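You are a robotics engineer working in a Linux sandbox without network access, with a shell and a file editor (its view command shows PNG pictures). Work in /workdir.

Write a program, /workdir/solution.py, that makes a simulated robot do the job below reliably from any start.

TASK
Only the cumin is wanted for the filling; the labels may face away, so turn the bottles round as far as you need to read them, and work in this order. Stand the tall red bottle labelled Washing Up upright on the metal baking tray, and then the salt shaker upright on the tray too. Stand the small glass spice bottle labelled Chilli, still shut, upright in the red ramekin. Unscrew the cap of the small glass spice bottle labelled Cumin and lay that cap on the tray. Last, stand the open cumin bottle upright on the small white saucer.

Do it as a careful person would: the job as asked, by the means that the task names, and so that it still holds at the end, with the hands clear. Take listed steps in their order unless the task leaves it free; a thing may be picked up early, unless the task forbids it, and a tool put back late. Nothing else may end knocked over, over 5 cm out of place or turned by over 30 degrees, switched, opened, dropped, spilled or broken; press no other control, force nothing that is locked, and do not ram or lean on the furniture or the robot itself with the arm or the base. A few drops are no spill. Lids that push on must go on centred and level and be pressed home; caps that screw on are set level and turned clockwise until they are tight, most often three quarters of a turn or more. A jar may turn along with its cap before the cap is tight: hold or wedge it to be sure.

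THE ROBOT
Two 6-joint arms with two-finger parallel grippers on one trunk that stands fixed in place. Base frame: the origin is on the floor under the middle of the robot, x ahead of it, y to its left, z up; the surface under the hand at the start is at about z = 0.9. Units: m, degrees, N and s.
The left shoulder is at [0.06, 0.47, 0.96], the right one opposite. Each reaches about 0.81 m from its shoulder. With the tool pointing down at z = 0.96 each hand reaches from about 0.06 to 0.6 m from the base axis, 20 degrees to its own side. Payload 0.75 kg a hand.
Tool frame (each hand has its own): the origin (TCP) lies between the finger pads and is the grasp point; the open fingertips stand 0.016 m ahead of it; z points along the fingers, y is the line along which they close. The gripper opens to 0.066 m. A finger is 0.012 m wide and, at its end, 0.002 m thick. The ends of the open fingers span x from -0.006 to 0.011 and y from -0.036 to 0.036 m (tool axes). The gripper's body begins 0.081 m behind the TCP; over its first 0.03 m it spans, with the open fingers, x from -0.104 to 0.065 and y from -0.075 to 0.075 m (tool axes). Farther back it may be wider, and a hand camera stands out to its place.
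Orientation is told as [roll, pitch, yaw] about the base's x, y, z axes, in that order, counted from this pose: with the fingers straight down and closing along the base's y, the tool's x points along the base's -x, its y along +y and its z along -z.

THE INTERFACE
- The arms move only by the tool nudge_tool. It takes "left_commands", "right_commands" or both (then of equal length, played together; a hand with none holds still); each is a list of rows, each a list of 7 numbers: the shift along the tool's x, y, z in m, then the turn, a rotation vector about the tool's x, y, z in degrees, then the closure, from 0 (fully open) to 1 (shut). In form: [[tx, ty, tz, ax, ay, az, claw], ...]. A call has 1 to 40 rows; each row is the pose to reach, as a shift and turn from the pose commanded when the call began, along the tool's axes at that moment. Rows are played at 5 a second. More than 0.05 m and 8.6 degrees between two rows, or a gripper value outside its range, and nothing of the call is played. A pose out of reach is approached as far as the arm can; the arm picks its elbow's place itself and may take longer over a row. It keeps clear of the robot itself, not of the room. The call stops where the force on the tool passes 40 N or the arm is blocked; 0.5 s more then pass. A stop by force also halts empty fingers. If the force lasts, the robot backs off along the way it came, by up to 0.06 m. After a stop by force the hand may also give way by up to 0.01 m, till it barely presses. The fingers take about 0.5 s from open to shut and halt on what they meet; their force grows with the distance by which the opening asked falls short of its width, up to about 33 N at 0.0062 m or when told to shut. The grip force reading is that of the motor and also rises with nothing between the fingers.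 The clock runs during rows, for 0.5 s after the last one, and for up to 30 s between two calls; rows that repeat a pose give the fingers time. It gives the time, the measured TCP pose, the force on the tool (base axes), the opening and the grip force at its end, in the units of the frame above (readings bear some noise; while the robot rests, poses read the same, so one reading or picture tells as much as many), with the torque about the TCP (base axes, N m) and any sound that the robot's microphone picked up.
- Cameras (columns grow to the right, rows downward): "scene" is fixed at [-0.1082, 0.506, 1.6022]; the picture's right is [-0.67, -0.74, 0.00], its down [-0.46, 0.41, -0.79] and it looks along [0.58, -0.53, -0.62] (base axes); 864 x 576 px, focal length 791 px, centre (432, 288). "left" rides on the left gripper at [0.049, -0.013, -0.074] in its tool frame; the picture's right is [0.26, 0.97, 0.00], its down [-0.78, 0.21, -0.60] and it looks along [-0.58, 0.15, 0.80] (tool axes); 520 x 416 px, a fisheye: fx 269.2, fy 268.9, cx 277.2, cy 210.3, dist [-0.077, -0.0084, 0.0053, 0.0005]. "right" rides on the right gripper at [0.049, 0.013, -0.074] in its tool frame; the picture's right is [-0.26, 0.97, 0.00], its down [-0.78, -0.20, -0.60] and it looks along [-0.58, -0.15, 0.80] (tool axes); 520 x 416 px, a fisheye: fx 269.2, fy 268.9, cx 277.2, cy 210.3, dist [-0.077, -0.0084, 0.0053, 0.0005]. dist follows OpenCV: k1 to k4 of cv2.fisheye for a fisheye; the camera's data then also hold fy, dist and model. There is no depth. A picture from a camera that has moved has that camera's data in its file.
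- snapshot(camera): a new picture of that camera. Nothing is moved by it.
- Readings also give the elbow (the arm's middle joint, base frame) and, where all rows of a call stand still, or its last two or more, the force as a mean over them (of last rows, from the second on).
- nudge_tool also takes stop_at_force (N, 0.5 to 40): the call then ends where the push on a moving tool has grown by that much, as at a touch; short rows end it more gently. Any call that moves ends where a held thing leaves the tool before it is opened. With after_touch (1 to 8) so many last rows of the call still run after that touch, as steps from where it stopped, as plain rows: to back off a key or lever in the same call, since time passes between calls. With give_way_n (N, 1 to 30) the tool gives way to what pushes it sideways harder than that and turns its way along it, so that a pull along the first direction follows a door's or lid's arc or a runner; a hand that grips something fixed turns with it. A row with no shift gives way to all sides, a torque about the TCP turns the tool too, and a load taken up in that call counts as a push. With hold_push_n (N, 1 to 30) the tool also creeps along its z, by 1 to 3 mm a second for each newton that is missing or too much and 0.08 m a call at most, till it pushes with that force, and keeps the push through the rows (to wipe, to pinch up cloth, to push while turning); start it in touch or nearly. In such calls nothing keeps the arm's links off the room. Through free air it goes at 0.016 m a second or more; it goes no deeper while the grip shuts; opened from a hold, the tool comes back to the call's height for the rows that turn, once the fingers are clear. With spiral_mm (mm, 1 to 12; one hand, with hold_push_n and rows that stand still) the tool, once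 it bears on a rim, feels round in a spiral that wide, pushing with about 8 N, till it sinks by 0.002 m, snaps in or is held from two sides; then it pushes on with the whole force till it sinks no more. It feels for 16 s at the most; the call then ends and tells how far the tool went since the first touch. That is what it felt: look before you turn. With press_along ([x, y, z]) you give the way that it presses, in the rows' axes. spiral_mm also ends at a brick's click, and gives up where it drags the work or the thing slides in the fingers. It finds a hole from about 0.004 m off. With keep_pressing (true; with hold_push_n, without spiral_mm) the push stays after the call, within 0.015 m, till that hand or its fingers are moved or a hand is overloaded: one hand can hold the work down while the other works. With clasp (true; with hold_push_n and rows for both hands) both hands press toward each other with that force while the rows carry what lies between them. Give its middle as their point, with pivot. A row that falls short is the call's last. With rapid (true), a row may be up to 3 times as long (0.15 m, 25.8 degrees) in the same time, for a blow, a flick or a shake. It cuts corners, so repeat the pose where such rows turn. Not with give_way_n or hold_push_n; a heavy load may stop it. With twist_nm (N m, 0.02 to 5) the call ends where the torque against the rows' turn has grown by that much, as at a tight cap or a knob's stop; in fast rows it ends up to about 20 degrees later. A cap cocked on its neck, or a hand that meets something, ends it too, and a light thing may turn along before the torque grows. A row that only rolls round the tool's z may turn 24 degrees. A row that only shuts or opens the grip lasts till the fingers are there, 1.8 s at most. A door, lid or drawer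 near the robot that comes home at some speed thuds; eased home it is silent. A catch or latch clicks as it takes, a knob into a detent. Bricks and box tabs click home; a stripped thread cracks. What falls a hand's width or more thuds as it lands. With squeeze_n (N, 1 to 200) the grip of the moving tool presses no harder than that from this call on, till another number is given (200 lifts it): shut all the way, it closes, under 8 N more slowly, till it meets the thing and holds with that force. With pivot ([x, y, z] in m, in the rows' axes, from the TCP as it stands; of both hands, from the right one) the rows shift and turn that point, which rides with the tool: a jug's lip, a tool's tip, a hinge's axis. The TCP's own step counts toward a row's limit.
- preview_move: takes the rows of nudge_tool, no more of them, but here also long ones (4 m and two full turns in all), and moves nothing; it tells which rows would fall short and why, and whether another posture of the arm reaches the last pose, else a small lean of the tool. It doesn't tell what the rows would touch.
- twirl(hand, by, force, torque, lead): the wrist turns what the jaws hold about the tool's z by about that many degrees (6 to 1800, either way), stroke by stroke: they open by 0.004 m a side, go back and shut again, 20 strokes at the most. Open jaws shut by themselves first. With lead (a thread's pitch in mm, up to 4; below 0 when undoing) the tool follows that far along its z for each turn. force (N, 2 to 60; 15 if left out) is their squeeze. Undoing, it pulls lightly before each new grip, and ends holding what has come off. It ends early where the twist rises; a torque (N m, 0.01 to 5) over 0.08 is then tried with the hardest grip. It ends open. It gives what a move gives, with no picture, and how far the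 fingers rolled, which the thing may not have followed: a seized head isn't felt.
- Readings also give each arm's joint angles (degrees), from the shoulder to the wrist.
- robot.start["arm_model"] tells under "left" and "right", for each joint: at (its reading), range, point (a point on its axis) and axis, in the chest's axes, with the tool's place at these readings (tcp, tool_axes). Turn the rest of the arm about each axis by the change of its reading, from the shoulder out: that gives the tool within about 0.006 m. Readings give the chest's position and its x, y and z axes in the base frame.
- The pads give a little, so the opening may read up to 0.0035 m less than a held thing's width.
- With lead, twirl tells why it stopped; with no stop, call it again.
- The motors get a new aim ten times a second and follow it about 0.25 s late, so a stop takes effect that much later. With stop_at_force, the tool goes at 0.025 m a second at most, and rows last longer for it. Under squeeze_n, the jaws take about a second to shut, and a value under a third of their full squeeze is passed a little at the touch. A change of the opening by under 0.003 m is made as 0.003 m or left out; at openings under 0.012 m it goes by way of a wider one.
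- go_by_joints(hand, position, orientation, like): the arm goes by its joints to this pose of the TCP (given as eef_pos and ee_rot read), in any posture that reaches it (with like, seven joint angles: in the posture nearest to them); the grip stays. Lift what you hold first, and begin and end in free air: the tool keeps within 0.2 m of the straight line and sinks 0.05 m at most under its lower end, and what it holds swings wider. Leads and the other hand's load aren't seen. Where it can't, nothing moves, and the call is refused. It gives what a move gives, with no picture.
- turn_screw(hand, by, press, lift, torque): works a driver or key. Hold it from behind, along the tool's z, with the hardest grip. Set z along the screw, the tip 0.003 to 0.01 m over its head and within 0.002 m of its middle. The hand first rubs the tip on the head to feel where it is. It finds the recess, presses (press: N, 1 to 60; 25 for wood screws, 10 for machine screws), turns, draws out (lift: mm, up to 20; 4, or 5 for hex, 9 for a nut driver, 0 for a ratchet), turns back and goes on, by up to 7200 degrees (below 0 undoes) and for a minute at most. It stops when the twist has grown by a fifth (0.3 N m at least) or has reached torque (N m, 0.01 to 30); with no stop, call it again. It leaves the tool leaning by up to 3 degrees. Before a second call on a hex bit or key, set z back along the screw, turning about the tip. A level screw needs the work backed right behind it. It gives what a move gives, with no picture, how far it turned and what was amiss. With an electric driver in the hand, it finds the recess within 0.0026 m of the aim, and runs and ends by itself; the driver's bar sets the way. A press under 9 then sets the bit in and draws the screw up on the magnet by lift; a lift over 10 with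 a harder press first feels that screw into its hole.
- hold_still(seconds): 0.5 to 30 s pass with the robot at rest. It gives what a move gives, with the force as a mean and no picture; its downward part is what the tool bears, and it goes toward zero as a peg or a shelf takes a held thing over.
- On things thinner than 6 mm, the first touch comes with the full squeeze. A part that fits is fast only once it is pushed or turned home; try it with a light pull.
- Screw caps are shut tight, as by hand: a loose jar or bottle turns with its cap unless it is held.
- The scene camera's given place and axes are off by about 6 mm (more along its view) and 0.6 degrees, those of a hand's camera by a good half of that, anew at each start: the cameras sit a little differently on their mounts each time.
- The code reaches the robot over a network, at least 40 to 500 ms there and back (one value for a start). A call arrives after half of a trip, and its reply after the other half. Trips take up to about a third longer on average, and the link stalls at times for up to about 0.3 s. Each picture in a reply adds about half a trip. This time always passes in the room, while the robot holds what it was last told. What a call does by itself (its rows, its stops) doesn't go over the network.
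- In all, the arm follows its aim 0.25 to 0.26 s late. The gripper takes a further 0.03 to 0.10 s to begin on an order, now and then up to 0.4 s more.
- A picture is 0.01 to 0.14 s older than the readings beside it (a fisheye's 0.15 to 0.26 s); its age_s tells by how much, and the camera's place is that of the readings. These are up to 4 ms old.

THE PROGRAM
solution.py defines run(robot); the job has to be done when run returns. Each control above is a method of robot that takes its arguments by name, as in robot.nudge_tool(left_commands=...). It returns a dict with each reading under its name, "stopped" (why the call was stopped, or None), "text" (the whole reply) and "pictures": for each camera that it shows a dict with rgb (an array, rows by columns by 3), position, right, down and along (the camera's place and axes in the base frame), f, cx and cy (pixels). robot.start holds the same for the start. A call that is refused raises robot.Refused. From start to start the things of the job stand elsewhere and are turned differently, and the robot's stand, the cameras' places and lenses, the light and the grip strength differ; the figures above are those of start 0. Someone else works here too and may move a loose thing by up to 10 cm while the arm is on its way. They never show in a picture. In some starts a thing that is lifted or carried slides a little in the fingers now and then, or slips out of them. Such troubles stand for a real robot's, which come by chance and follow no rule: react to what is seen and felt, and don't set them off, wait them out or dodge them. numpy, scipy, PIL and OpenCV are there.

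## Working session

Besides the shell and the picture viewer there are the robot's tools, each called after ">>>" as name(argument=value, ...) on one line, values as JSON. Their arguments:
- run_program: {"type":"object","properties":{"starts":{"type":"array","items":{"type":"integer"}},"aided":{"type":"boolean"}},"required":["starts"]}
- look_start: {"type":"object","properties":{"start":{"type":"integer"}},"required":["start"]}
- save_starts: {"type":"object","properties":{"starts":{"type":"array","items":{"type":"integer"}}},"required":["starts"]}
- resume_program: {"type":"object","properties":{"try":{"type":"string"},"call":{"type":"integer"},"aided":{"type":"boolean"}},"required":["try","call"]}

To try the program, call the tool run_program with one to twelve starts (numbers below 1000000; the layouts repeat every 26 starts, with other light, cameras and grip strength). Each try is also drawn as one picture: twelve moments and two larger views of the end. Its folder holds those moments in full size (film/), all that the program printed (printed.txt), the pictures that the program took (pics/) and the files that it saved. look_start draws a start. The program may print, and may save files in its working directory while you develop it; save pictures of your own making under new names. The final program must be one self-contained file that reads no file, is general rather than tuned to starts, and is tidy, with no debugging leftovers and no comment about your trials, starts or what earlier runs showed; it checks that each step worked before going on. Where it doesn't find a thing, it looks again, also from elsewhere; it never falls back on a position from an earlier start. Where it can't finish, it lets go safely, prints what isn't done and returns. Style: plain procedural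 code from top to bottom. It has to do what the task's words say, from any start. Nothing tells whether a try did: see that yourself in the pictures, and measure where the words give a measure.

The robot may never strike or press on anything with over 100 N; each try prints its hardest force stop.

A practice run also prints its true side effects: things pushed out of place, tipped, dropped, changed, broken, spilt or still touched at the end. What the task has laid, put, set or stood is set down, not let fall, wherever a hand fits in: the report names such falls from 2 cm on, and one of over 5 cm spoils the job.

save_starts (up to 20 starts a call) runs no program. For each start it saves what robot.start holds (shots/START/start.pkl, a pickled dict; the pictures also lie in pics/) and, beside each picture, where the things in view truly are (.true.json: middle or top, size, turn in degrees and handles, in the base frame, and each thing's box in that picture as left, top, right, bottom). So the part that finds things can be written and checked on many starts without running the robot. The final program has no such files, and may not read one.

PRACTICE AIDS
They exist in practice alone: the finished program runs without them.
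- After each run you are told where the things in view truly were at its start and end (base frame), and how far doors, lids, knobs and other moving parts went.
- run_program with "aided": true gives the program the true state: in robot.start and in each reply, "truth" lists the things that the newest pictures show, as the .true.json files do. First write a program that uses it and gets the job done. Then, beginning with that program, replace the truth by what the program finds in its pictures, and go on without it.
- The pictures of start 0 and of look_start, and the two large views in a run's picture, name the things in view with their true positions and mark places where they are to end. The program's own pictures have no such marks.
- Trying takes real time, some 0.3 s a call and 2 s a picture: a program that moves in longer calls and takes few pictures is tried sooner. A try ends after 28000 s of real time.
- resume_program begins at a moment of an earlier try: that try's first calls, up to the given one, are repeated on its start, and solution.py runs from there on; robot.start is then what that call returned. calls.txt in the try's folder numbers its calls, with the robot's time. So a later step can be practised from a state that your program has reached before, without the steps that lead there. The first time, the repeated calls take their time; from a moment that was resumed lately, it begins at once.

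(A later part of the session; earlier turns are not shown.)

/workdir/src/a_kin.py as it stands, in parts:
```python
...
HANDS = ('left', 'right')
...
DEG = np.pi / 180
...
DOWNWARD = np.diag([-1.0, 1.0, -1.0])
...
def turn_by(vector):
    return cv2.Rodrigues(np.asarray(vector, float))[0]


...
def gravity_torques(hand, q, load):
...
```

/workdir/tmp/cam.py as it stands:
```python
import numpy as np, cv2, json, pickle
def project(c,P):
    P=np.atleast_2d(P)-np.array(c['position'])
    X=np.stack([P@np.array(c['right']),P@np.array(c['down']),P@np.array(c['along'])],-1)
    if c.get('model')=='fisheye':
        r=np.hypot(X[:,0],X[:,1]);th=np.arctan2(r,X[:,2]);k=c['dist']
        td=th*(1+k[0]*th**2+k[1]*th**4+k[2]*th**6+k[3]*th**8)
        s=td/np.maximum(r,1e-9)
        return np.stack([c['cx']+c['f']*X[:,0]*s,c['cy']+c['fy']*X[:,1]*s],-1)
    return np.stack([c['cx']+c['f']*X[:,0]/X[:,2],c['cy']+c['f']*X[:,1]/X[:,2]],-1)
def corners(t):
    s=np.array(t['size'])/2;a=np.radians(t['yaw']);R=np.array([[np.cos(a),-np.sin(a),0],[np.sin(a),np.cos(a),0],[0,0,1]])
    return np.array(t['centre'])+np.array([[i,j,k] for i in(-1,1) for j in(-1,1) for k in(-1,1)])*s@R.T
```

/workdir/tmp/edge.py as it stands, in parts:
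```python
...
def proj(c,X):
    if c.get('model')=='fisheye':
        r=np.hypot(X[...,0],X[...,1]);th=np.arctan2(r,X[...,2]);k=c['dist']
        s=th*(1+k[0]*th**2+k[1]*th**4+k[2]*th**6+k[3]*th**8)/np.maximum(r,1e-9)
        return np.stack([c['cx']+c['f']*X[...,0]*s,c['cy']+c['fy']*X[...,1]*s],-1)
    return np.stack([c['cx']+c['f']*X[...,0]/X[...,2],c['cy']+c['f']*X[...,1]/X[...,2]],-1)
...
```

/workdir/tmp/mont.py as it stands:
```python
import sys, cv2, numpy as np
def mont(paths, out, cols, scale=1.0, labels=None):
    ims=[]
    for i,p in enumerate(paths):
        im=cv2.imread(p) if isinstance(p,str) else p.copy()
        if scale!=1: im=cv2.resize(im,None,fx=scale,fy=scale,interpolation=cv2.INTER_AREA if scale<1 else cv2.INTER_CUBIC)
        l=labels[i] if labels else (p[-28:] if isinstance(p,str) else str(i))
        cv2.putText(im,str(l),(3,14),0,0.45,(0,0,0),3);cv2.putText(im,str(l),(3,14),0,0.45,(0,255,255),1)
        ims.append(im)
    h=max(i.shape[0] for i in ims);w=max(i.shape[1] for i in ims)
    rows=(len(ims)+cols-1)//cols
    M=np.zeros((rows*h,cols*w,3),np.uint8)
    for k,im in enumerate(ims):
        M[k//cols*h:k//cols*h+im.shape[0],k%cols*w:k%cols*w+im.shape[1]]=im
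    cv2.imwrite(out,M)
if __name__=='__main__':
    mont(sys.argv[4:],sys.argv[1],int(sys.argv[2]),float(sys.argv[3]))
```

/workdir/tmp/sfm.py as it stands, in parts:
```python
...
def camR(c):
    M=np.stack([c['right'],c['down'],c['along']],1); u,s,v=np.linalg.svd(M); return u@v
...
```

>>> run_program(starts=[1,2,5,7,11,14,17,20], aided=true)

```text
start 1: the program ran to its end; ended at 139 s after 68 calls; force stops 0; side effects: none; picture: runs/008_start1/film.png
truly, at the start (base frame, m): washing-up liquid middle [0.44, 0.339, 1.012], turned -53.0 degrees; baking tray middle [0.66, 0.23, 0.909], turned -90.0 degrees; salt shaker middle [0.38, 0.21, 0.944], turned 90.0 degrees; spice jar middle [0.351, 0.145, 0.95], turned 93.0 degrees; ramekin middle [0.58, -0.05, 0.923], turned -90.0 degrees; spice jar middle [0.471, 0.181, 0.95], turned 41.0 degrees; saucer middle [0.43, -0.11, 0.91], turned -90.0 degrees; dough scrap middle [0.602, -0.595, 0.904]; dough round middle [0.624, -0.554, 0.906]; round dough cutter middle [0.652, -0.482, 0.925], turned -83.0 degrees; dough round middle [0.634, -0.614, 0.905]
truly, at the end (base frame, m): washing-up liquid middle [0.44, 0.339, 1.012], turned -53.0 degrees; baking tray middle [0.66, 0.23, 0.909], turned -90.0 degrees; salt shaker middle [0.38, 0.21, 0.944], turned 90.0 degrees; spice jar middle [0.351, 0.145, 0.95], turned 93.0 degrees; ramekin middle [0.58, -0.05, 0.923], turned -90.0 degrees; spice jar middle [0.471, 0.181, 0.95], turned 41.0 degrees; saucer middle [0.43, -0.11, 0.91], turned -90.0 degrees; lid middle [0.351, 0.145, 0.994], turned 93.0 degrees
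truly, parts that move: cooker oven dial turns from 0 (shut) to 260 (open) degrees: 0 at the start, 0 to 0 on the way, 0 at the end; top left chest drawer slides from 0 (shut) to 475 (open) mm: 0 at the start, 0 to 0 on the way, 0 at the end
no ik [0.35019421 0.14666269 1.07      ]

start 2: the program ran to its end; ended at 142 s after 71 calls; force stops 0; side effects: none; picture: runs/008_start2/film.png
truly, at the start (base frame, m): washing-up liquid middle [0.371, 0.367, 1.012], turned 177.0 degrees; baking tray middle [0.66, 0.23, 0.909], turned -90.0 degrees; salt shaker middle [0.38, 0.21, 0.944], turned 90.0 degrees; spice jar middle [0.319, 0.042, 0.95], turned 153.0 degrees; ramekin middle [0.58, -0.05, 0.923], turned -90.0 degrees; spice jar middle [0.448, 0.154, 0.95], turned -72.0 degrees; saucer middle [0.43, -0.11, 0.91], turned -90.0 degrees; lid middle [0.448, 0.154, 0.994], turned -72.0 degrees; lid middle [0.319, 0.042, 0.994], turned 153.0 degrees; dough scrap middle [0.602, -0.595, 0.904]; dough round middle [0.624, -0.554, 0.906]; round dough cutter middle [0.652, -0.482, 0.925], turned -83.0 degrees; dough round middle [0.634, -0.614, 0.905]; top left chest drawer middle [0.498, 0.175, 0.78], slid to 0.0 (shut 0.0, open 0.475)
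truly, at the end (base frame, m): washing-up liquid middle [0.371, 0.367, 1.012], turned 177.0 degrees; baking tray middle [0.66, 0.23, 0.909], turned -90.0 degrees; salt shaker middle [0.38, 0.21, 0.944], turned 90.0 degrees; spice jar middle [0.319, 0.042, 0.95], turned 153.0 degrees; ramekin middle [0.58, -0.05, 0.923], turned -90.0 degrees; spice jar middle [0.448, 0.154, 0.95], turned -72.0 degrees; saucer middle [0.43, -0.11, 0.91], turned -90.0 degrees; lid middle [0.319, 0.042, 0.994], turned 153.0 degrees
truly, parts that move: top left chest drawer slides from 0 (shut) to 475 (open) mm: 0 at the start, 0 to 0 on the way, 0 at the end
no ik [0.35019421 0.14666269 1.07      ]

start 5: the program ran to its end; ended at 153 s after 68 calls; force stops 0; side effects: none; picture: runs/008_start5/film.png
truly, at the start (base frame, m): washing-up liquid middle [0.334, 0.38, 1.012], turned -70.0 degrees; baking tray middle [0.66, 0.23, 0.909], turned -90.0 degrees; salt shaker middle [0.38, 0.21, 0.944], turned 90.0 degrees; spice jar middle [0.299, 0.032, 0.95], turned -154.0 degrees; ramekin middle [0.58, -0.05, 0.923], turned -90.0 degrees; spice jar middle [0.446, 0.19, 0.95], turned -171.0 degrees; saucer middle [0.43, -0.11, 0.91], turned -90.0 degrees; lid middle [0.446, 0.19, 0.994], turned -171.0 degrees; lid middle [0.299, 0.032, 0.994], turned -154.0 degrees; top left chest drawer middle [0.498, 0.175, 0.78], slid to 0.0 (shut 0.0, open 0.475); dough scrap middle [0.602, -0.595, 0.904]; dough round middle [0.624, -0.554, 0.906]; round dough cutter middle [0.652, -0.482, 0.925], turned -83.0 degrees; dough round middle [0.634, -0.614, 0.905]
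truly, at the end (base frame, m): washing-up liquid middle [0.334, 0.38, 1.012], turned -70.0 degrees; baking tray middle [0.66, 0.23, 0.909], turned -90.0 degrees; salt shaker middle [0.38, 0.21, 0.944], turned 90.0 degrees; spice jar middle [0.299, 0.032, 0.95], turned -154.0 degrees; ramekin middle [0.58, -0.05, 0.923], turned -90.0 degrees; spice jar middle [0.446, 0.19, 0.95], turned -171.0 degrees; saucer middle [0.43, -0.11, 0.91], turned -90.0 degrees; lid middle [0.299, 0.032, 0.994], turned -154.0 degrees
truly, parts that move: top left chest drawer slides from 0 (shut) to 475 (open) mm: 0 at the start, 0 to 0 on the way, 0 at the end
no ik [0.35019421 0.14666269 1.07      ]

start 7: the program ran to its end; ended at 150 s after 68 calls; force stops 0; side effects: none; picture: runs/008_start7/film.png
truly, at the start (base frame, m): washing-up liquid middle [0.439, 0.343, 1.012], turned 119.0 degrees; baking tray middle [0.66, 0.23, 0.909], turned -90.0 degrees; salt shaker middle [0.38, 0.21, 0.944], turned 90.0 degrees; spice jar middle [0.415, 0.047, 0.95], turned -50.0 degrees; ramekin middle [0.58, -0.05, 0.923], turned -90.0 degrees; spice jar middle [0.483, 0.228, 0.95], turned 119.0 degrees; saucer middle [0.43, -0.11, 0.91], turned -90.0 degrees; lid middle [0.483, 0.228, 0.994], turned 119.0 degrees; lid middle [0.415, 0.047, 0.994], turned -50.0 degrees; dough scrap middle [0.602, -0.595, 0.904]; top left chest drawer middle [0.498, 0.175, 0.78], slid to 0.0 (shut 0.0, open 0.475); dough round middle [0.624, -0.554, 0.906]; round dough cutter middle [0.652, -0.482, 0.925], turned -83.0 degrees; dough round middle [0.634, -0.614, 0.905]
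truly, at the end (base frame, m): washing-up liquid middle [0.439, 0.343, 1.012], turned 119.0 degrees; baking tray middle [0.66, 0.23, 0.909], turned -90.0 degrees; salt shaker middle [0.38, 0.21, 0.944], turned 90.0 degrees; spice jar middle [0.415, 0.047, 0.95], turned -50.0 degrees; ramekin middle [0.58, -0.05, 0.923], turned -90.0 degrees; spice jar middle [0.483, 0.228, 0.95], turned 119.0 degrees; saucer middle [0.43, -0.11, 0.91], turned -90.0 degrees; lid middle [0.415, 0.047, 0.994], turned -50.0 degrees
truly, parts that move: top left chest drawer slides from 0 (shut) to 475 (open) mm: 0 at the start, 0 to 0 on the way, 0 at the end; cooker oven dial turns from 0 (shut) to 260 (open) degrees: 0 at the start, 0 to 0 on the way, 0 at the end
no ik [0.35019421 0.14666269 1.07      ]

start 11: the program ran to its end; ended at 147 s after 68 calls; force stops 0; side effects: none; picture: runs/008_start11/film.png
truly, at the start (base frame, m): washing-up liquid middle [0.404, 0.302, 1.012], turned -54.0 degrees; baking tray middle [0.66, 0.23, 0.909], turned -90.0 degrees; salt shaker middle [0.38, 0.21, 0.944], turned 90.0 degrees; spice jar middle [0.328, 0.133, 0.95], turned -140.0 degrees; ramekin middle [0.58, -0.05, 0.923], turned -90.0 degrees; spice jar middle [0.457, 0.17, 0.95], turned -105.0 degrees; saucer middle [0.43, -0.11, 0.91], turned -90.0 degrees; lid middle [0.328, 0.133, 0.994], turned -140.0 degrees; lid middle [0.457, 0.17, 0.994], turned -105.0 degrees; dough scrap middle [0.602, -0.595, 0.904]; dough round middle [0.624, -0.554, 0.906]; round dough cutter middle [0.652, -0.482, 0.925], turned -83.0 degrees; top left chest drawer middle [0.498, 0.175, 0.78], slid to 0.0 (shut 0.0, open 0.475); dough round middle [0.634, -0.614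, 0.905]
truly, at the end (base frame, m): washing-up liquid middle [0.404, 0.302, 1.012], turned -54.0 degrees; baking tray middle [0.66, 0.23, 0.909], turned -90.0 degrees; salt shaker middle [0.38, 0.21, 0.944], turned 90.0 degrees; spice jar middle [0.328, 0.133, 0.95], turned -140.0 degrees; ramekin middle [0.58, -0.05, 0.923], turned -90.0 degrees; spice jar middle [0.457, 0.17, 0.95], turned -105.0 degrees; saucer middle [0.43, -0.11, 0.91], turned -90.0 degrees; lid middle [0.328, 0.133, 0.994], turned -140.0 degrees
truly, parts that move: top left chest drawer slides from 0 (shut) to 475 (open) mm: 0 at the start, 0 to 0 on the way, 0 at the end
no ik [0.35019421 0.14666269 1.07      ]
no ik [0.4201008  0.11051514 1.07      ]

start 14: the program ran to its end; ended at 170 s after 68 calls; force stops 0; side effects: none; picture: runs/008_start14/film.png
truly, at the start (base frame, m): washing-up liquid middle [0.422, 0.374, 1.012], turned -148.0 degrees; baking tray middle [0.71, 0.23, 0.909], turned -90.0 degrees; salt shaker middle [0.43, 0.21, 0.944], turned 90.0 degrees; spice jar middle [0.335, -0.061, 0.95], turned -43.0 degrees; ramekin middle [0.63, -0.05, 0.923], turned -90.0 degrees; spice jar middle [0.533, 0.202, 0.95], turned -179.0 degrees; saucer middle [0.48, -0.11, 0.91], turned -90.0 degrees; lid middle [0.533, 0.202, 0.994], turned -179.0 degrees; lid middle [0.335, -0.061, 0.994], turned -43.0 degrees; top left chest drawer middle [0.548, 0.175, 0.78], slid to 0.0 (shut 0.0, open 0.475); dough scrap middle [0.652, -0.595, 0.904]
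truly, at the end (base frame, m): washing-up liquid middle [0.422, 0.374, 1.012], turned -148.0 degrees; baking tray middle [0.71, 0.23, 0.909], turned -90.0 degrees; salt shaker middle [0.43, 0.21, 0.944], turned 90.0 degrees; spice jar middle [0.335, -0.061, 0.95], turned -43.0 degrees; ramekin middle [0.63, -0.05, 0.923], turned -90.0 degrees; spice jar middle [0.533, 0.202, 0.95], turned -179.0 degrees; saucer middle [0.48, -0.11, 0.91], turned -90.0 degrees; lid middle [0.335, -0.061, 0.994], turned -43.0 degrees
truly, parts that move: top left chest drawer slides from 0 (shut) to 475 (open) mm: 0 at the start, 0 to 0 on the way, 0 at the end

start 17: the program ran to its end; ended at 148 s after 71 calls; force stops 0; side effects: none; picture: runs/008_start17/film.png
truly, at the start (base frame, m): washing-up liquid middle [0.338, 0.43, 1.012], turned -82.0 degrees; baking tray middle [0.66, 0.28, 0.909], turned -90.0 degrees; salt shaker middle [0.38, 0.26, 0.944], turned 90.0 degrees; spice jar middle [0.407, 0.084, 0.95], turned 56.0 degrees; ramekin middle [0.58, 0.0, 0.923], turned -90.0 degrees; spice jar middle [0.345, 0.196, 0.95], turned -41.0 degrees; saucer middle [0.43, -0.06, 0.91], turned -90.0 degrees; lid middle [0.345, 0.196, 0.994], turned -41.0 degrees; lid middle [0.407, 0.084, 0.994], turned 56.0 degrees; dough scrap middle [0.602, -0.545, 0.904]; dough round middle [0.624, -0.504, 0.906]; round dough cutter middle [0.652, -0.432, 0.925], turned -83.0 degrees; dough round middle [0.634, -0.564, 0.905]; top left chest drawer middle [0.498, 0.225, 0.78], slid to 0.0 (shut 0.0, open 0.475)
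truly, at the end (base frame, m): washing-up liquid middle [0.338, 0.43, 1.012], turned -82.0 degrees; baking tray middle [0.66, 0.28, 0.909], turned -90.0 degrees; salt shaker middle [0.38, 0.26, 0.944], turned 90.0 degrees; spice jar middle [0.407, 0.084, 0.95], turned 56.0 degrees; ramekin middle [0.58, 0.0, 0.923], turned -90.0 degrees; spice jar middle [0.345, 0.196, 0.95], turned -41.0 degrees; saucer middle [0.43, -0.06, 0.91], turned -90.0 degrees; lid middle [0.407, 0.084, 0.994], turned 56.0 degrees
truly, parts that move: top left chest drawer slides from 0 (shut) to 475 (open) mm: 0 at the start, 0 to 0 on the way, 0 at the end

start 20: the program crashed; ended at 3 s after 1 calls; force stops 0; side effects: none; picture: runs/008_start20/film.png
truly, at the start (base frame, m): washing-up liquid middle [0.37, 0.344, 1.012], turned -118.0 degrees; baking tray middle [0.71, 0.18, 0.909], turned -90.0 degrees; salt shaker middle [0.43, 0.16, 0.944], turned 90.0 degrees; spice jar middle [0.394, 0.081, 0.95], turned -131.0 degrees; ramekin middle [0.63, -0.1, 0.923], turned -90.0 degrees; spice jar middle [0.478, 0.061, 0.95], turned 20.0 degrees; saucer middle [0.48, -0.16, 0.91], turned -90.0 degrees; lid middle [0.394, 0.081, 0.994], turned -131.0 degrees; lid middle [0.478, 0.061, 0.994], turned 20.0 degrees; top left chest drawer middle [0.548, 0.125, 0.78], slid to 0.0 (shut 0.0, open 0.475)
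truly, at the end (base frame, m): washing-up liquid middle [0.37, 0.344, 1.012], turned -118.0 degrees; baking tray middle [0.71, 0.18, 0.909], turned -90.0 degrees; salt shaker middle [0.43, 0.16, 0.944], turned 90.0 degrees; spice jar middle [0.394, 0.081, 0.95], turned -131.0 degrees; ramekin middle [0.63, -0.1, 0.923], turned -90.0 degrees; spice jar middle [0.478, 0.061, 0.95], turned 20.0 degrees; saucer middle [0.48, -0.16, 0.91], turned -90.0 degrees; lid middle [0.394, 0.081, 0.994], turned -131.0 degrees; lid middle [0.478, 0.061, 0.994], turned 20.0 degrees
truly, parts that move: top left chest drawer slides from 0 (shut) to 475 (open) mm: 0 at the start, 0 to 0 on the way, 0 at the end
Traceback (most recent call last):
  File "solution.py", line 125, in run
    follow(robot,h,[ideal_joints(h,np.r_[p[:2],1.19],R,np.zeros(6))])
    ~~~~~~^^^^^^^^^^^^^^^^^^^^^^^^^^^^^^^^^^^^^^^^^^^^^^^^^^^^^^^^^^^
  File "solution.py", line 91, in follow
    path=np.array([read_joints(h)]+list(path))
ValueError: setting an array element with a sequence. The requested array has an inhomogeneous shape after 1 dimensions. The detected shape was (2,) + inhomogeneous part.
```

```bash
cd /workdir; cat > tmp/d2.py <<'E'
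import sys,glob; sys.path.insert(0,'/workdir/tmp'); sys.path.insert(0,'/workdir/src')
import pickle,numpy as np
from a_kin import *
from scipy.optimize import least_squares
np.set_printoptions(suppress=True,linewidth=200,precision=3)
M=[]
for f in glob.glob('runs/00[78]_*/log.pkl'):
    M+=[dict(m,f=f) for m in pickle.load(open(f,'rb'))['mov'][3:]]
for big in (1,0):
  for j in range(6):
    A=[];b=[];F=[]
    for m in M:
        if (abs(m['qd'][j]-m['q0'][j])>2*DEG)!=big or abs(m['qd'][j]-m['q0'][j])<.2*DEG or (not big and m['tag']!='step'): continue
        g=gravity_torques(m['h'],m['q'],0)[j];s=np.sign(m['qd'][j]-m['q0'][j])
        A.append([1,g,-s,-s*abs(g)]);b.append((m['q'][j]-m['qc'][j])/DEG);F.append(m['f']+m['h'])
    if len(A)<8: continue
    A=np.array(A);b=np.array(b)
    x=least_squares(lambda x:np.r_[A@x-b,.05*x],np.zeros(4),loss='soft_l1',f_scale=.2).x
    r=b-A@x;s=-A[:,2];g=A[:,1]
    print(big,j,len(b),x,'sd',r.std().round(2),'G',g.mean().round(2),g.std().round(2),'+',b[s>0].mean().round(2),r[s>0].std().round(2),'-',b[s<0].mean().round(2),r[s<0].std().round(2))
    if j in(1,2): print('   per run',[(round(r[(np.array(F)==f)&(s>0)].mean(),2),round(r[(np.array(F)==f)&(s<0)].mean(),2)) for f in sorted(set(F)) if f.endswith('right')])
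E
python tmp/d2.py 2>&1 | sed 's/np.float64//g'
python - <<'E'
import sys,glob,pickle; sys.path.insert(0,'/workdir/tmp')
from mont import mont
import numpy as np,cv2
ims=[]
for f in sorted(glob.glob('/workdir/runs/00[78]_*/log.pkl'))[:8]:
    D=pickle.load(open(f,'rb'))
    ims+=[e['pic']['rgb'][...,::-1] for e in D['log'] if e['tag']=='wall'][::2]
    e=D['log'][0];print({k:v for k,v in e['pic'].items() if k in('f','fy','cx','cy','dist')},e['r']['right_width'])
mont(ims,'/workdir/tmp/a.png',4,.8)
E
```

```text
1 0 130 [0.051 0.    0.089 0.   ] sd 0.37 G 0.0 0.0 + 0.04 0.42 - 0.11 0.26
1 1 194 [0.263 0.184 0.429 0.1  ] sd 0.21 G 3.96 2.43 + 0.21 0.18 - 1.65 0.22
   per run [((0.03), (-0.06)), ((0.05), (-0.16)), ((0.18), (0.06)), ((0.04), (0.04)), ((0.01), (0.01)), ((-0.04), (0.1)), ((0.03), (0.02)), ((0.02), (-0.05)), ((-0.02), (0.02))]
1 2 205 [-0.093  0.105 -0.305  0.215] sd 0.27 G 3.49 0.37 + -0.2 0.22 - 0.63 0.31
   per run [((0.1), (-0.05)), ((0.1), (0.12)), ((-0.03), (-0.28)), ((0.0), (-0.23)), ((-0.1), (0.33)), ((-0.04), (-0.07)), ((-0.05), (-0.09)), ((-0.2), (0.11)), ((0.14), (-0.01))]
1 4 174 [-0.06   0.418 -0.079  0.617] sd 0.22 G 0.51 0.11 + -0.06 0.23 - 0.45 0.2
1 5 9 [ 0.027 -0.044 -0.526 -0.044] sd 0.24 G -0.0 0.0 + 0.56 0.25 - -0.5 0.0
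0 0 67 [0.019 0.    0.106 0.   ] sd 0.07 G 0.0 0.0 + -0.08 0.08 - 0.12 0.07
0 1 89 [0.051 0.211 0.01  0.16 ] sd 0.12 G 6.96 0.37 + 0.4 0.13 - 2.62 0.12
   per run [((0.03), (-0.04)), ((-0.08), (-0.04)), ((-0.0), (-0.04)), ((0.06), (0.15)), ((0.03), (-0.15)), ((-0.09), (0.07)), ((0.05), (0.15)), ((-0.03), (-0.08)), ((0.01), (-0.01))]
0 2 80 [-1.501  0.446 -1.232  0.432] sd 0.23 G 3.89 0.01 + -0.22 0.22 - 0.71 0.23
   per run [((0.1), (0.03)), ((-0.07), (0.18)), ((-0.01), (0.07)), ((-0.13), (-0.13)), ((-0.13), (-0.01)), ((-0.02), (0.09)), ((-0.23), (-0.07)), ((0.22), (0.09)), ((0.1), (-0.05))]
0 3 56 [ -0.064 -16.865   0.147   0.004] sd 0.19 G 0.0 0.0 + -0.22 0.21 - 0.07 0.15
0 4 95 [ 1.283 -1.774  0.231  0.07 ] sd 0.25 G 0.59 0.02 + -0.05 0.22 - 0.51 0.27
0 5 63 [ 0.027 -0.132  0.215  0.132] sd 0.24 G -0.0 0.0 + -0.19 0.26 - 0.24 0.21
{'f': 269.2, 'cx': 277.2, 'cy': 210.3, 'fy': 268.9, 'dist': array([-0.077 , -0.0084,  0.0053,  0.0005])} 0.0659
{'f': 269.2, 'cx': 277.2, 'cy': 210.3, 'fy': 268.9, 'dist': array([-0.077 , -0.0084,  0.0053,  0.0005])} 0.066
{'f': 269.2, 'cx': 277.2, 'cy': 210.3, 'fy': 268.9, 'dist': array([-0.077 , -0.0084,  0.0053,  0.0005])} 0.0659
{'f': 269.2, 'cx': 277.2, 'cy': 210.3, 'fy': 268.9, 'dist': array([-0.077 , -0.0084,  0.0053,  0.0005])} 0.0659
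{'f': 269.2, 'cx': 277.2, 'cy': 210.3, 'fy': 268.9, 'dist': array([-0.077 , -0.0084,  0.0053,  0.0005])} 0.066
{'f': 269.2, 'cx': 277.2, 'cy': 210.3, 'fy': 268.9, 'dist': array([-0.077 , -0.0084,  0.0053,  0.0005])} 0.0659
{'f': 269.2, 'cx': 277.2, 'cy': 210.3, 'fy': 268.9, 'dist': array([-0.077 , -0.0084,  0.0053,  0.0005])} 0.066
{'f': 269.2, 'cx': 277.2, 'cy': 210.3, 'fy': 268.9, 'dist': array([-0.077 , -0.0084,  0.0053,  0.0005])} 0.0659
```

View /workdir/tmp/a.png

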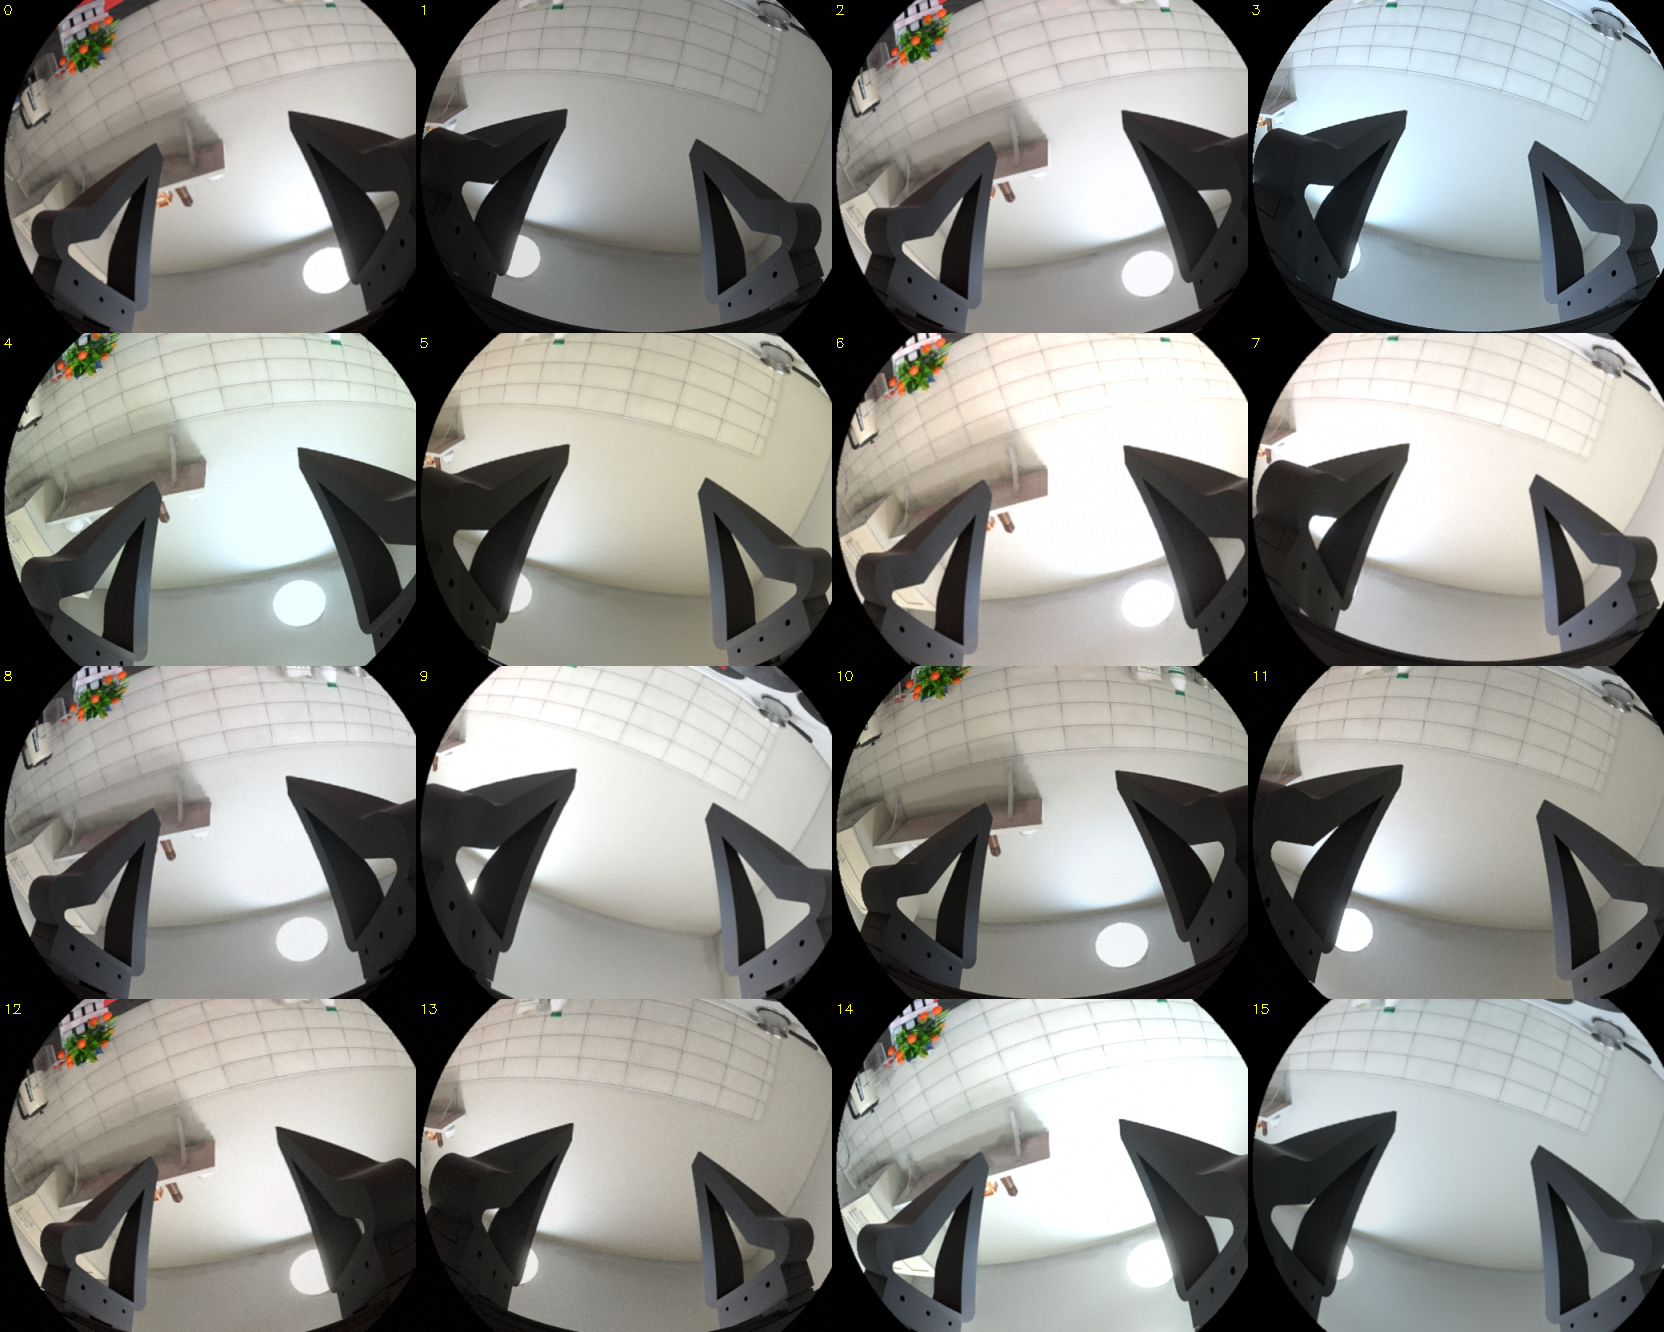

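```bash
cd /workdir; cat > tmp/d3.py <<'E'
import sys,glob,pickle; sys.path.insert(0,'/workdir/tmp')
from mont import mont
from cam import project
import numpy as np,cv2
ims=[]
rng=np.random.default_rng(0)
for f in sorted(glob.glob('/workdir/runs/00[78]_*/log.pkl')):
    D=pickle.load(open(f,'rb'))
    W={e['cam']:np.median(e['pic']['rgb'][40:130,180:400].reshape(-1,3),0) for e in D['log'] if e['tag']=='wall'}
    print(W)
    for e in D['log']:
        if e['tag']=='wall': continue
        for t in D['truth']:
            if t['name']==sys.argv[1]:
                u=project(e['pic'],np.array(t['centre']))[0];d=np.linalg.norm(np.array(t['centre'])-e['pic']['position'])
                if 30<u[0]<490 and 10<u[1]<200:
                    s=200/(270*float(sys.argv[2])/d)
                    im=np.uint8(np.clip(e['pic']['rgb']/W[e['cam']]*190,0,255))[...,::-1]
                    ims.append(cv2.warpAffine(im,np.array([[-s,0,100+s*u[0]],[0,-s,100+s*u[1]]]),(200,200),flags=cv2.INTER_CUBIC))
mont([ims[i] for i in rng.permutation(len(ims))[:40]],'/workdir/tmp/a.png',8,1)
E
python tmp/d3.py "salt shaker" 0.17
```

```text
{'right': array([168., 161., 155.]), 'left': array([159., 158., 153.])}
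{'right': array([220., 213., 210.]), 'left': array([199., 221., 233.])}
{'right': array([207., 216., 205.]), 'left': array([218., 212., 189.])}
{'right': array([253., 246., 237.]), 'left': array([239., 232., 223.])}
{'right': array([215., 212., 211.]), 'left': array([216., 216., 212.])}
{'right': array([189., 183., 173.]), 'left': array([194., 191., 181.])}
{'right': array([199., 189., 179.]), 'left': array([175., 170., 161.])}
{'right': array([235., 242., 241.]), 'left': array([185., 196., 197.])}
{'right': array([187., 183., 173.]), 'left': array([167., 167., 160.])}
```

View /workdir/tmp/a.png

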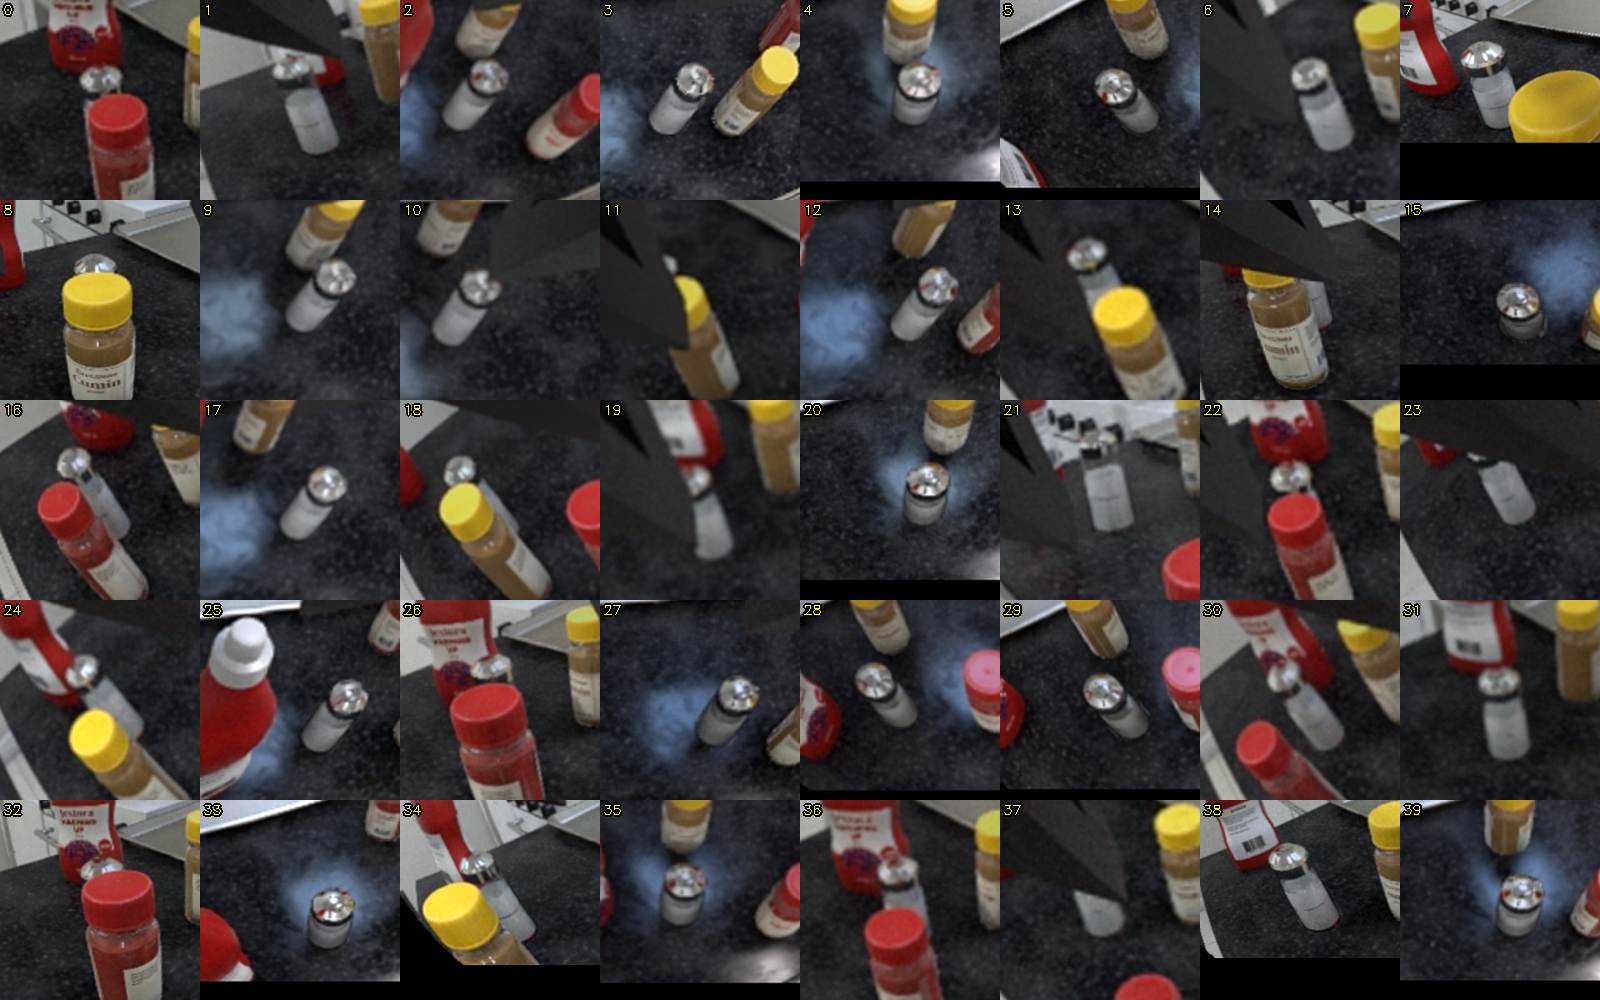

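```bash
cd /workdir; cat > tmp/d4.py <<'E'
import sys,glob,pickle; sys.path.insert(0,'/workdir/tmp'); sys.path.insert(0,'/workdir/src')
from mont import mont
from a_kin import *
from edge import proj,camR
from scipy.optimize import least_squares
np.set_printoptions(suppress=True,linewidth=200,precision=2)
C=[]
for f in sorted(glob.glob('/workdir/runs/00[78]_*/log.pkl')):
    D=pickle.load(open(f,'rb'))
    for h in HANDS:
        V=[e for e in D['log'] if e['tag']=='wall' and e['cam']==h];e=V[0]
        R=Rot.from_euler('xyz',e['r'][h+'_ee_rot'],degrees=True).as_matrix()@DOWNWARD
        C.append(dict(h=h,V=V,p=R.T@(np.array(e['pic']['position'])-e['r'][h+'_eef_pos']),R=R.T@camR(e['pic']),f=f))
for h in HANDS:
    print(h,np.mean([c['p'] for c in C if c['h']==h],0)*1e3,np.std([c['p'] for c in C if c['h']==h],0)*1e3,Rot.from_matrix([c['R'] for c in C if c['h']==h]).mean().as_rotvec(degrees=True))
t=np.linspace(0,1,14)[:,None]
def lines(m):
    # outer +x edge, inner -x edge, inner tip edge
    return [(np.array([m[0],m[1],.013]),np.array([m[2],m[3],-.03])),(np.array([m[4],m[8],-.04]),np.array([m[5],m[8],.013])),(np.array([m[5]+.002,m[8],m[6]]),np.array([m[0]-.003,m[8],m[6]]))]
def pts(m,w,side):
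    X=np.concatenate([a+(b-a)*t for a,b in lines(m)[:2]]);T=np.concatenate([(b-a)+0*t for a,b in lines(m)[:2]])
    X[:,1]+=w/2;return X*[1,side,1],T*[1,side,1]
m=np.array([.011,.004,.0155,.021,-.028,-.002,.016,0,0]);X6=np.zeros((len(C),6));m0=m.copy()
def cam(c,x): return c['p']+x[:3],c['R']@turn_by(x[3:])
for W in (22,14,8,4,3,2):
    E=[]
    for i,c in enumerate(C):
        p,R=cam(c,X6[i])
        for e in c['V']:
            M=np.log(cv2.GaussianBlur(e['pic']['rgb'].astype(np.float32).mean(2),(0,0),.7)+40)
            for side in(-1,1):
                X,T=pts(m,e['r'][c['h']+'_width'],side)
                uv=proj(e['pic'],(X-p)@R);d=proj(e['pic'],(X+.01*T-p)@R)-uv;N=side*np.c_[-d[:,1],d[:,0]];N/=np.linalg.norm(N,axis=1,keepdims=True)
                s=np.arange(-W-2,W+2.01,.25);S=(uv[:,None]+N[:,None]*s[None,:,None]).astype(np.float32)
                v=cv2.remap(M,S[...,0],S[...,1],cv2.INTER_LINEAR);g=v[:,8:]-v[:,:-8];k=g.argmax(1)
                E.append((i,e,side,uv+N*s[4:-4][k][:,None],N,g.max(1)>.2))
    def f(x):
        m=x[:9];XX=x[9:].reshape(-1,6);out=[(m-m0)/[.001,.001,.005,.005,.005,.002,.001,1,.0003],(XX/([.003,.003,.004]+[.35*DEG]*3)).ravel()]
        for i,e,side,U,N,ok in E:
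            p,R=cam(C[i],XX[i]);X,T=pts(m,e['r'][C[i]['h']+'_width'],side)
            r=((proj(e['pic'],(X-p)@R)-U)*N).sum(1)[ok]/max(.7,W/5)
            out.append(np.sign(r)*np.sqrt(np.log1p(r*r)))
        return np.concatenate(out)
    s=least_squares(f,np.r_[m,X6.ravel()],x_scale=.001,max_nfev=8);m=s.x[:9];X6=s.x[9:].reshape(-1,6)
    print(W,m*1e3,np.median(abs(s.fun[117:])),sum(e[5].mean() for e in E)/len(E))
for c,x in zip(C,X6): print(c['f'][-20:-8],c['h'],x[:3]*1e3,x[3:]/DEG)
ims=[]
for i,c in enumerate(C[:4]):
    p,R=cam(c,X6[i])
    for e in c['V']:
        im=cv2.resize(e['pic']['rgb'][100:330,100:470,::-1],None,fx=2,fy=2)
        for side in(-1,1):
            w=e['r'][c['h']+'_width']
            for u in proj(e['pic'],(np.r_[pts(m,w,side)[0],[[m[0],side*w/2,.016],[m[5],side*w/2,.016]]]-p)@R): cv2.circle(im,np.int32((u-100+.25)*2*16),24,(0,255,0),-1,cv2.LINE_AA,4)
        ims.append(im)
mont(ims[:4],'/workdir/tmp/a.png',2)
E
python tmp/d4.py
```

```text
left [ 49.42 -12.88 -73.51] [0.48 0.55 0.89] [-31.18 -23.97  72.45]
right [ 47.97  12.94 -74.07] [0.19 0.53 0.5 ] [-25.68 -33.38 100.8 ]
22 [  8.33   2.    19.33  17.3  -23.33   3.16  16.    -0.     1.16] 0.9471823696206854 0.13492063492063489
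14 [  8.8    2.88  20.44  10.91 -20.04   3.99  16.    -0.     0.82] 1.1725634053718934 0.1438492063492064
8 [  8.28   3.41  20.82   6.88 -18.68   5.51  16.    -0.     0.67] 1.3668154705928122 0.1259920634920635
4 [  7.99   3.67  21.2    3.1  -17.02   7.82  16.    -0.     0.4 ] 1.2398142816099849 0.09474206349206345
3 [  8.65   3.12  21.23   3.26 -17.91   6.03  16.    -0.     0.52] 1.0123627464677056 0.1026785714285714
2 [  8.39   3.77  20.66   3.29 -16.97   6.78  16.     0.     0.4 ] 0.6009044656418594 0.08184523809523805
s/007_start0 left [2.7  0.98 1.16] [ 0.02 -0.02 -0.1 ]
s/007_start0 right [-1.06 -3.66  0.87] [-0.03 -0.07  0.01]
s/007_start4 left [-1.84  4.18  1.46] [-0.05  0.09 -0.01]
s/007_start4 right [ 0.12  0.97 -0.32] [0.05 0.23 0.15]
s/008_start1 left [4.3  4.96 2.44] [ 0.08  0.13 -0.01]
s/008_start1 right [-2.07  0.49  3.16] [-0.02 -0.17 -0.1 ]
/008_start11 left [0.5  4.46 0.54] [-0.01  0.07 -0.03]
/008_start11 right [-0.52 -5.96  0.49] [ 0.03 -0.05  0.13]
/008_start14 left [3.23 4.79 2.73] [0.02 0.03 0.05]
/008_start14 right [ 2.08 -4.1  -1.62] [ 0.03 -0.03  0.04]
/008_start17 left [2.38 4.83 1.19] [0.1  0.1  0.07]
/008_start17 right [-1.11 -4.44  0.95] [-0.04 -0.13  0.02]
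s/008_start2 left [-5.21  1.67  4.3 ] [-0.02 -0.13 -0.07]
s/008_start2 right [-0.02  1.05  0.09] [-0.04 -0.01 -0.05]
s/008_start5 left [-1.    6.6   5.05] [-0.01  0.17 -0.01]
s/008_start5 right [-1.7  -2.98  1.43] [ 0.01 -0.01  0.1 ]
s/008_start7 left [-1.26 -1.42  4.63] [ 0.04 -0.09  0.07]
s/008_start7 right [-2.08 -2.95  1.81] [-0.04 -0.07  0.06]
```

View /workdir/tmp/a.png

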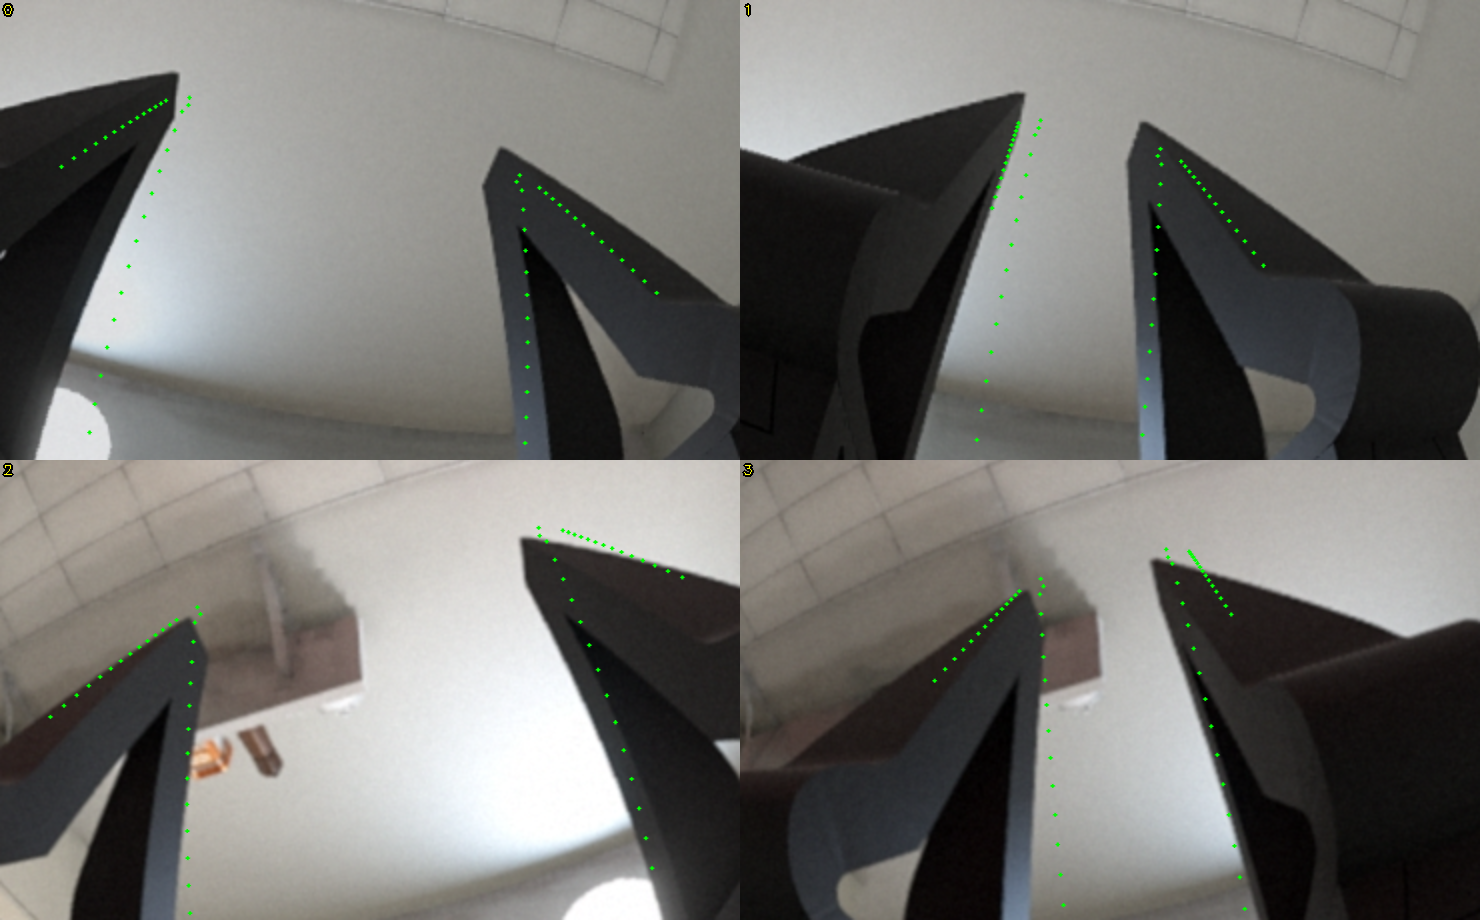

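```bash
cd /workdir; sed -i 's/N=side\*np.c_\[-d\[:,1\],d\[:,0\]\]/N=-side*np.c_[-d[:,1],d[:,0]]/' tmp/d4.py; python tmp/d4.py
```

```text
left [ 49.42 -12.88 -73.51] [0.48 0.55 0.89] [-31.18 -23.97  72.45]
right [ 47.97  12.94 -74.07] [0.19 0.53 0.5 ] [-25.68 -33.38 100.8 ]
22 [ 9.69  3.08 18.07 21.94 -9.96 -6.63 16.    0.    2.26] 0.15806302985748188 0.8700396825396823
14 [ 9.07  4.94 17.35 24.4  -7.84 -7.7  16.    0.    3.11] 0.31288971388047343 0.9970238095238096
8 [ 9.07  4.71 17.53 23.71 -7.26 -8.05 16.   -0.    3.04] 0.45589660651117825 0.9940476190476191
4 [ 9.27  3.22 17.61 22.55 -6.06 -7.33 16.    0.    2.06] 0.4534175767357197 0.9543650793650795
3 [ 9.37  2.98 17.86 21.94 -9.58 -5.76 16.   -0.    1.68] 0.3030935072658459 0.9102182539682541
2 [  9.38   2.92  18.02  21.5  -11.9   -6.02  16.    -0.     2.02] 0.3059894538480654 0.8670634920634916
s/007_start0 left [ 1.08  4.39 -4.72] [-0.01  0.26  0.35]
s/007_start0 right [ 1.65 -1.03 -1.05] [0.27 0.28 0.04]
s/007_start4 left [ 1.23  1.02 -5.63] [ 0.11 -0.29  0.15]
s/007_start4 right [ 1.77 -2.29 -1.59] [-0.11  0.2  -0.22]
s/008_start1 left [-0.77  1.6   1.  ] [ 0.26 -0.12 -0.09]
s/008_start1 right [ 0.54 -3.98  7.66] [ 0.12  0.26 -0.02]
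/008_start11 left [ 0.99  0.41 -5.25] [ 0.43 -0.35  0.02]
/008_start11 right [ 0.55 -1.71  5.14] [-0.01  0.37  0.26]
/008_start14 left [-5.15 -0.35  1.4 ] [-0.   -0.34 -0.16]
/008_start14 right [ 1.55  0.43 -0.56] [-0.2   0.62  0.04]
/008_start17 left [-7.73  0.75  3.37] [ 0.24 -0.15  0.09]
/008_start17 right [-0.53  0.19 -2.88] [0.   0.59 0.18]
s/008_start2 left [ 9.74 -0.68 -5.61] [ 0.   -0.17  0.31]
s/008_start2 right [10.04  4.26 -1.27] [0.18 0.82 0.01]
s/008_start5 left [-1.55  1.8   6.19] [ 0.27  0.17 -0.08]
s/008_start5 right [ 2.89 -0.01  6.39] [0.35 0.81 0.01]
s/008_start7 left [-0.09  2.17  0.74] [ 0.01 -0.12  0.2 ]
s/008_start7 right [0.79 1.07 4.37] [-0.27  0.79 -0.22]
```

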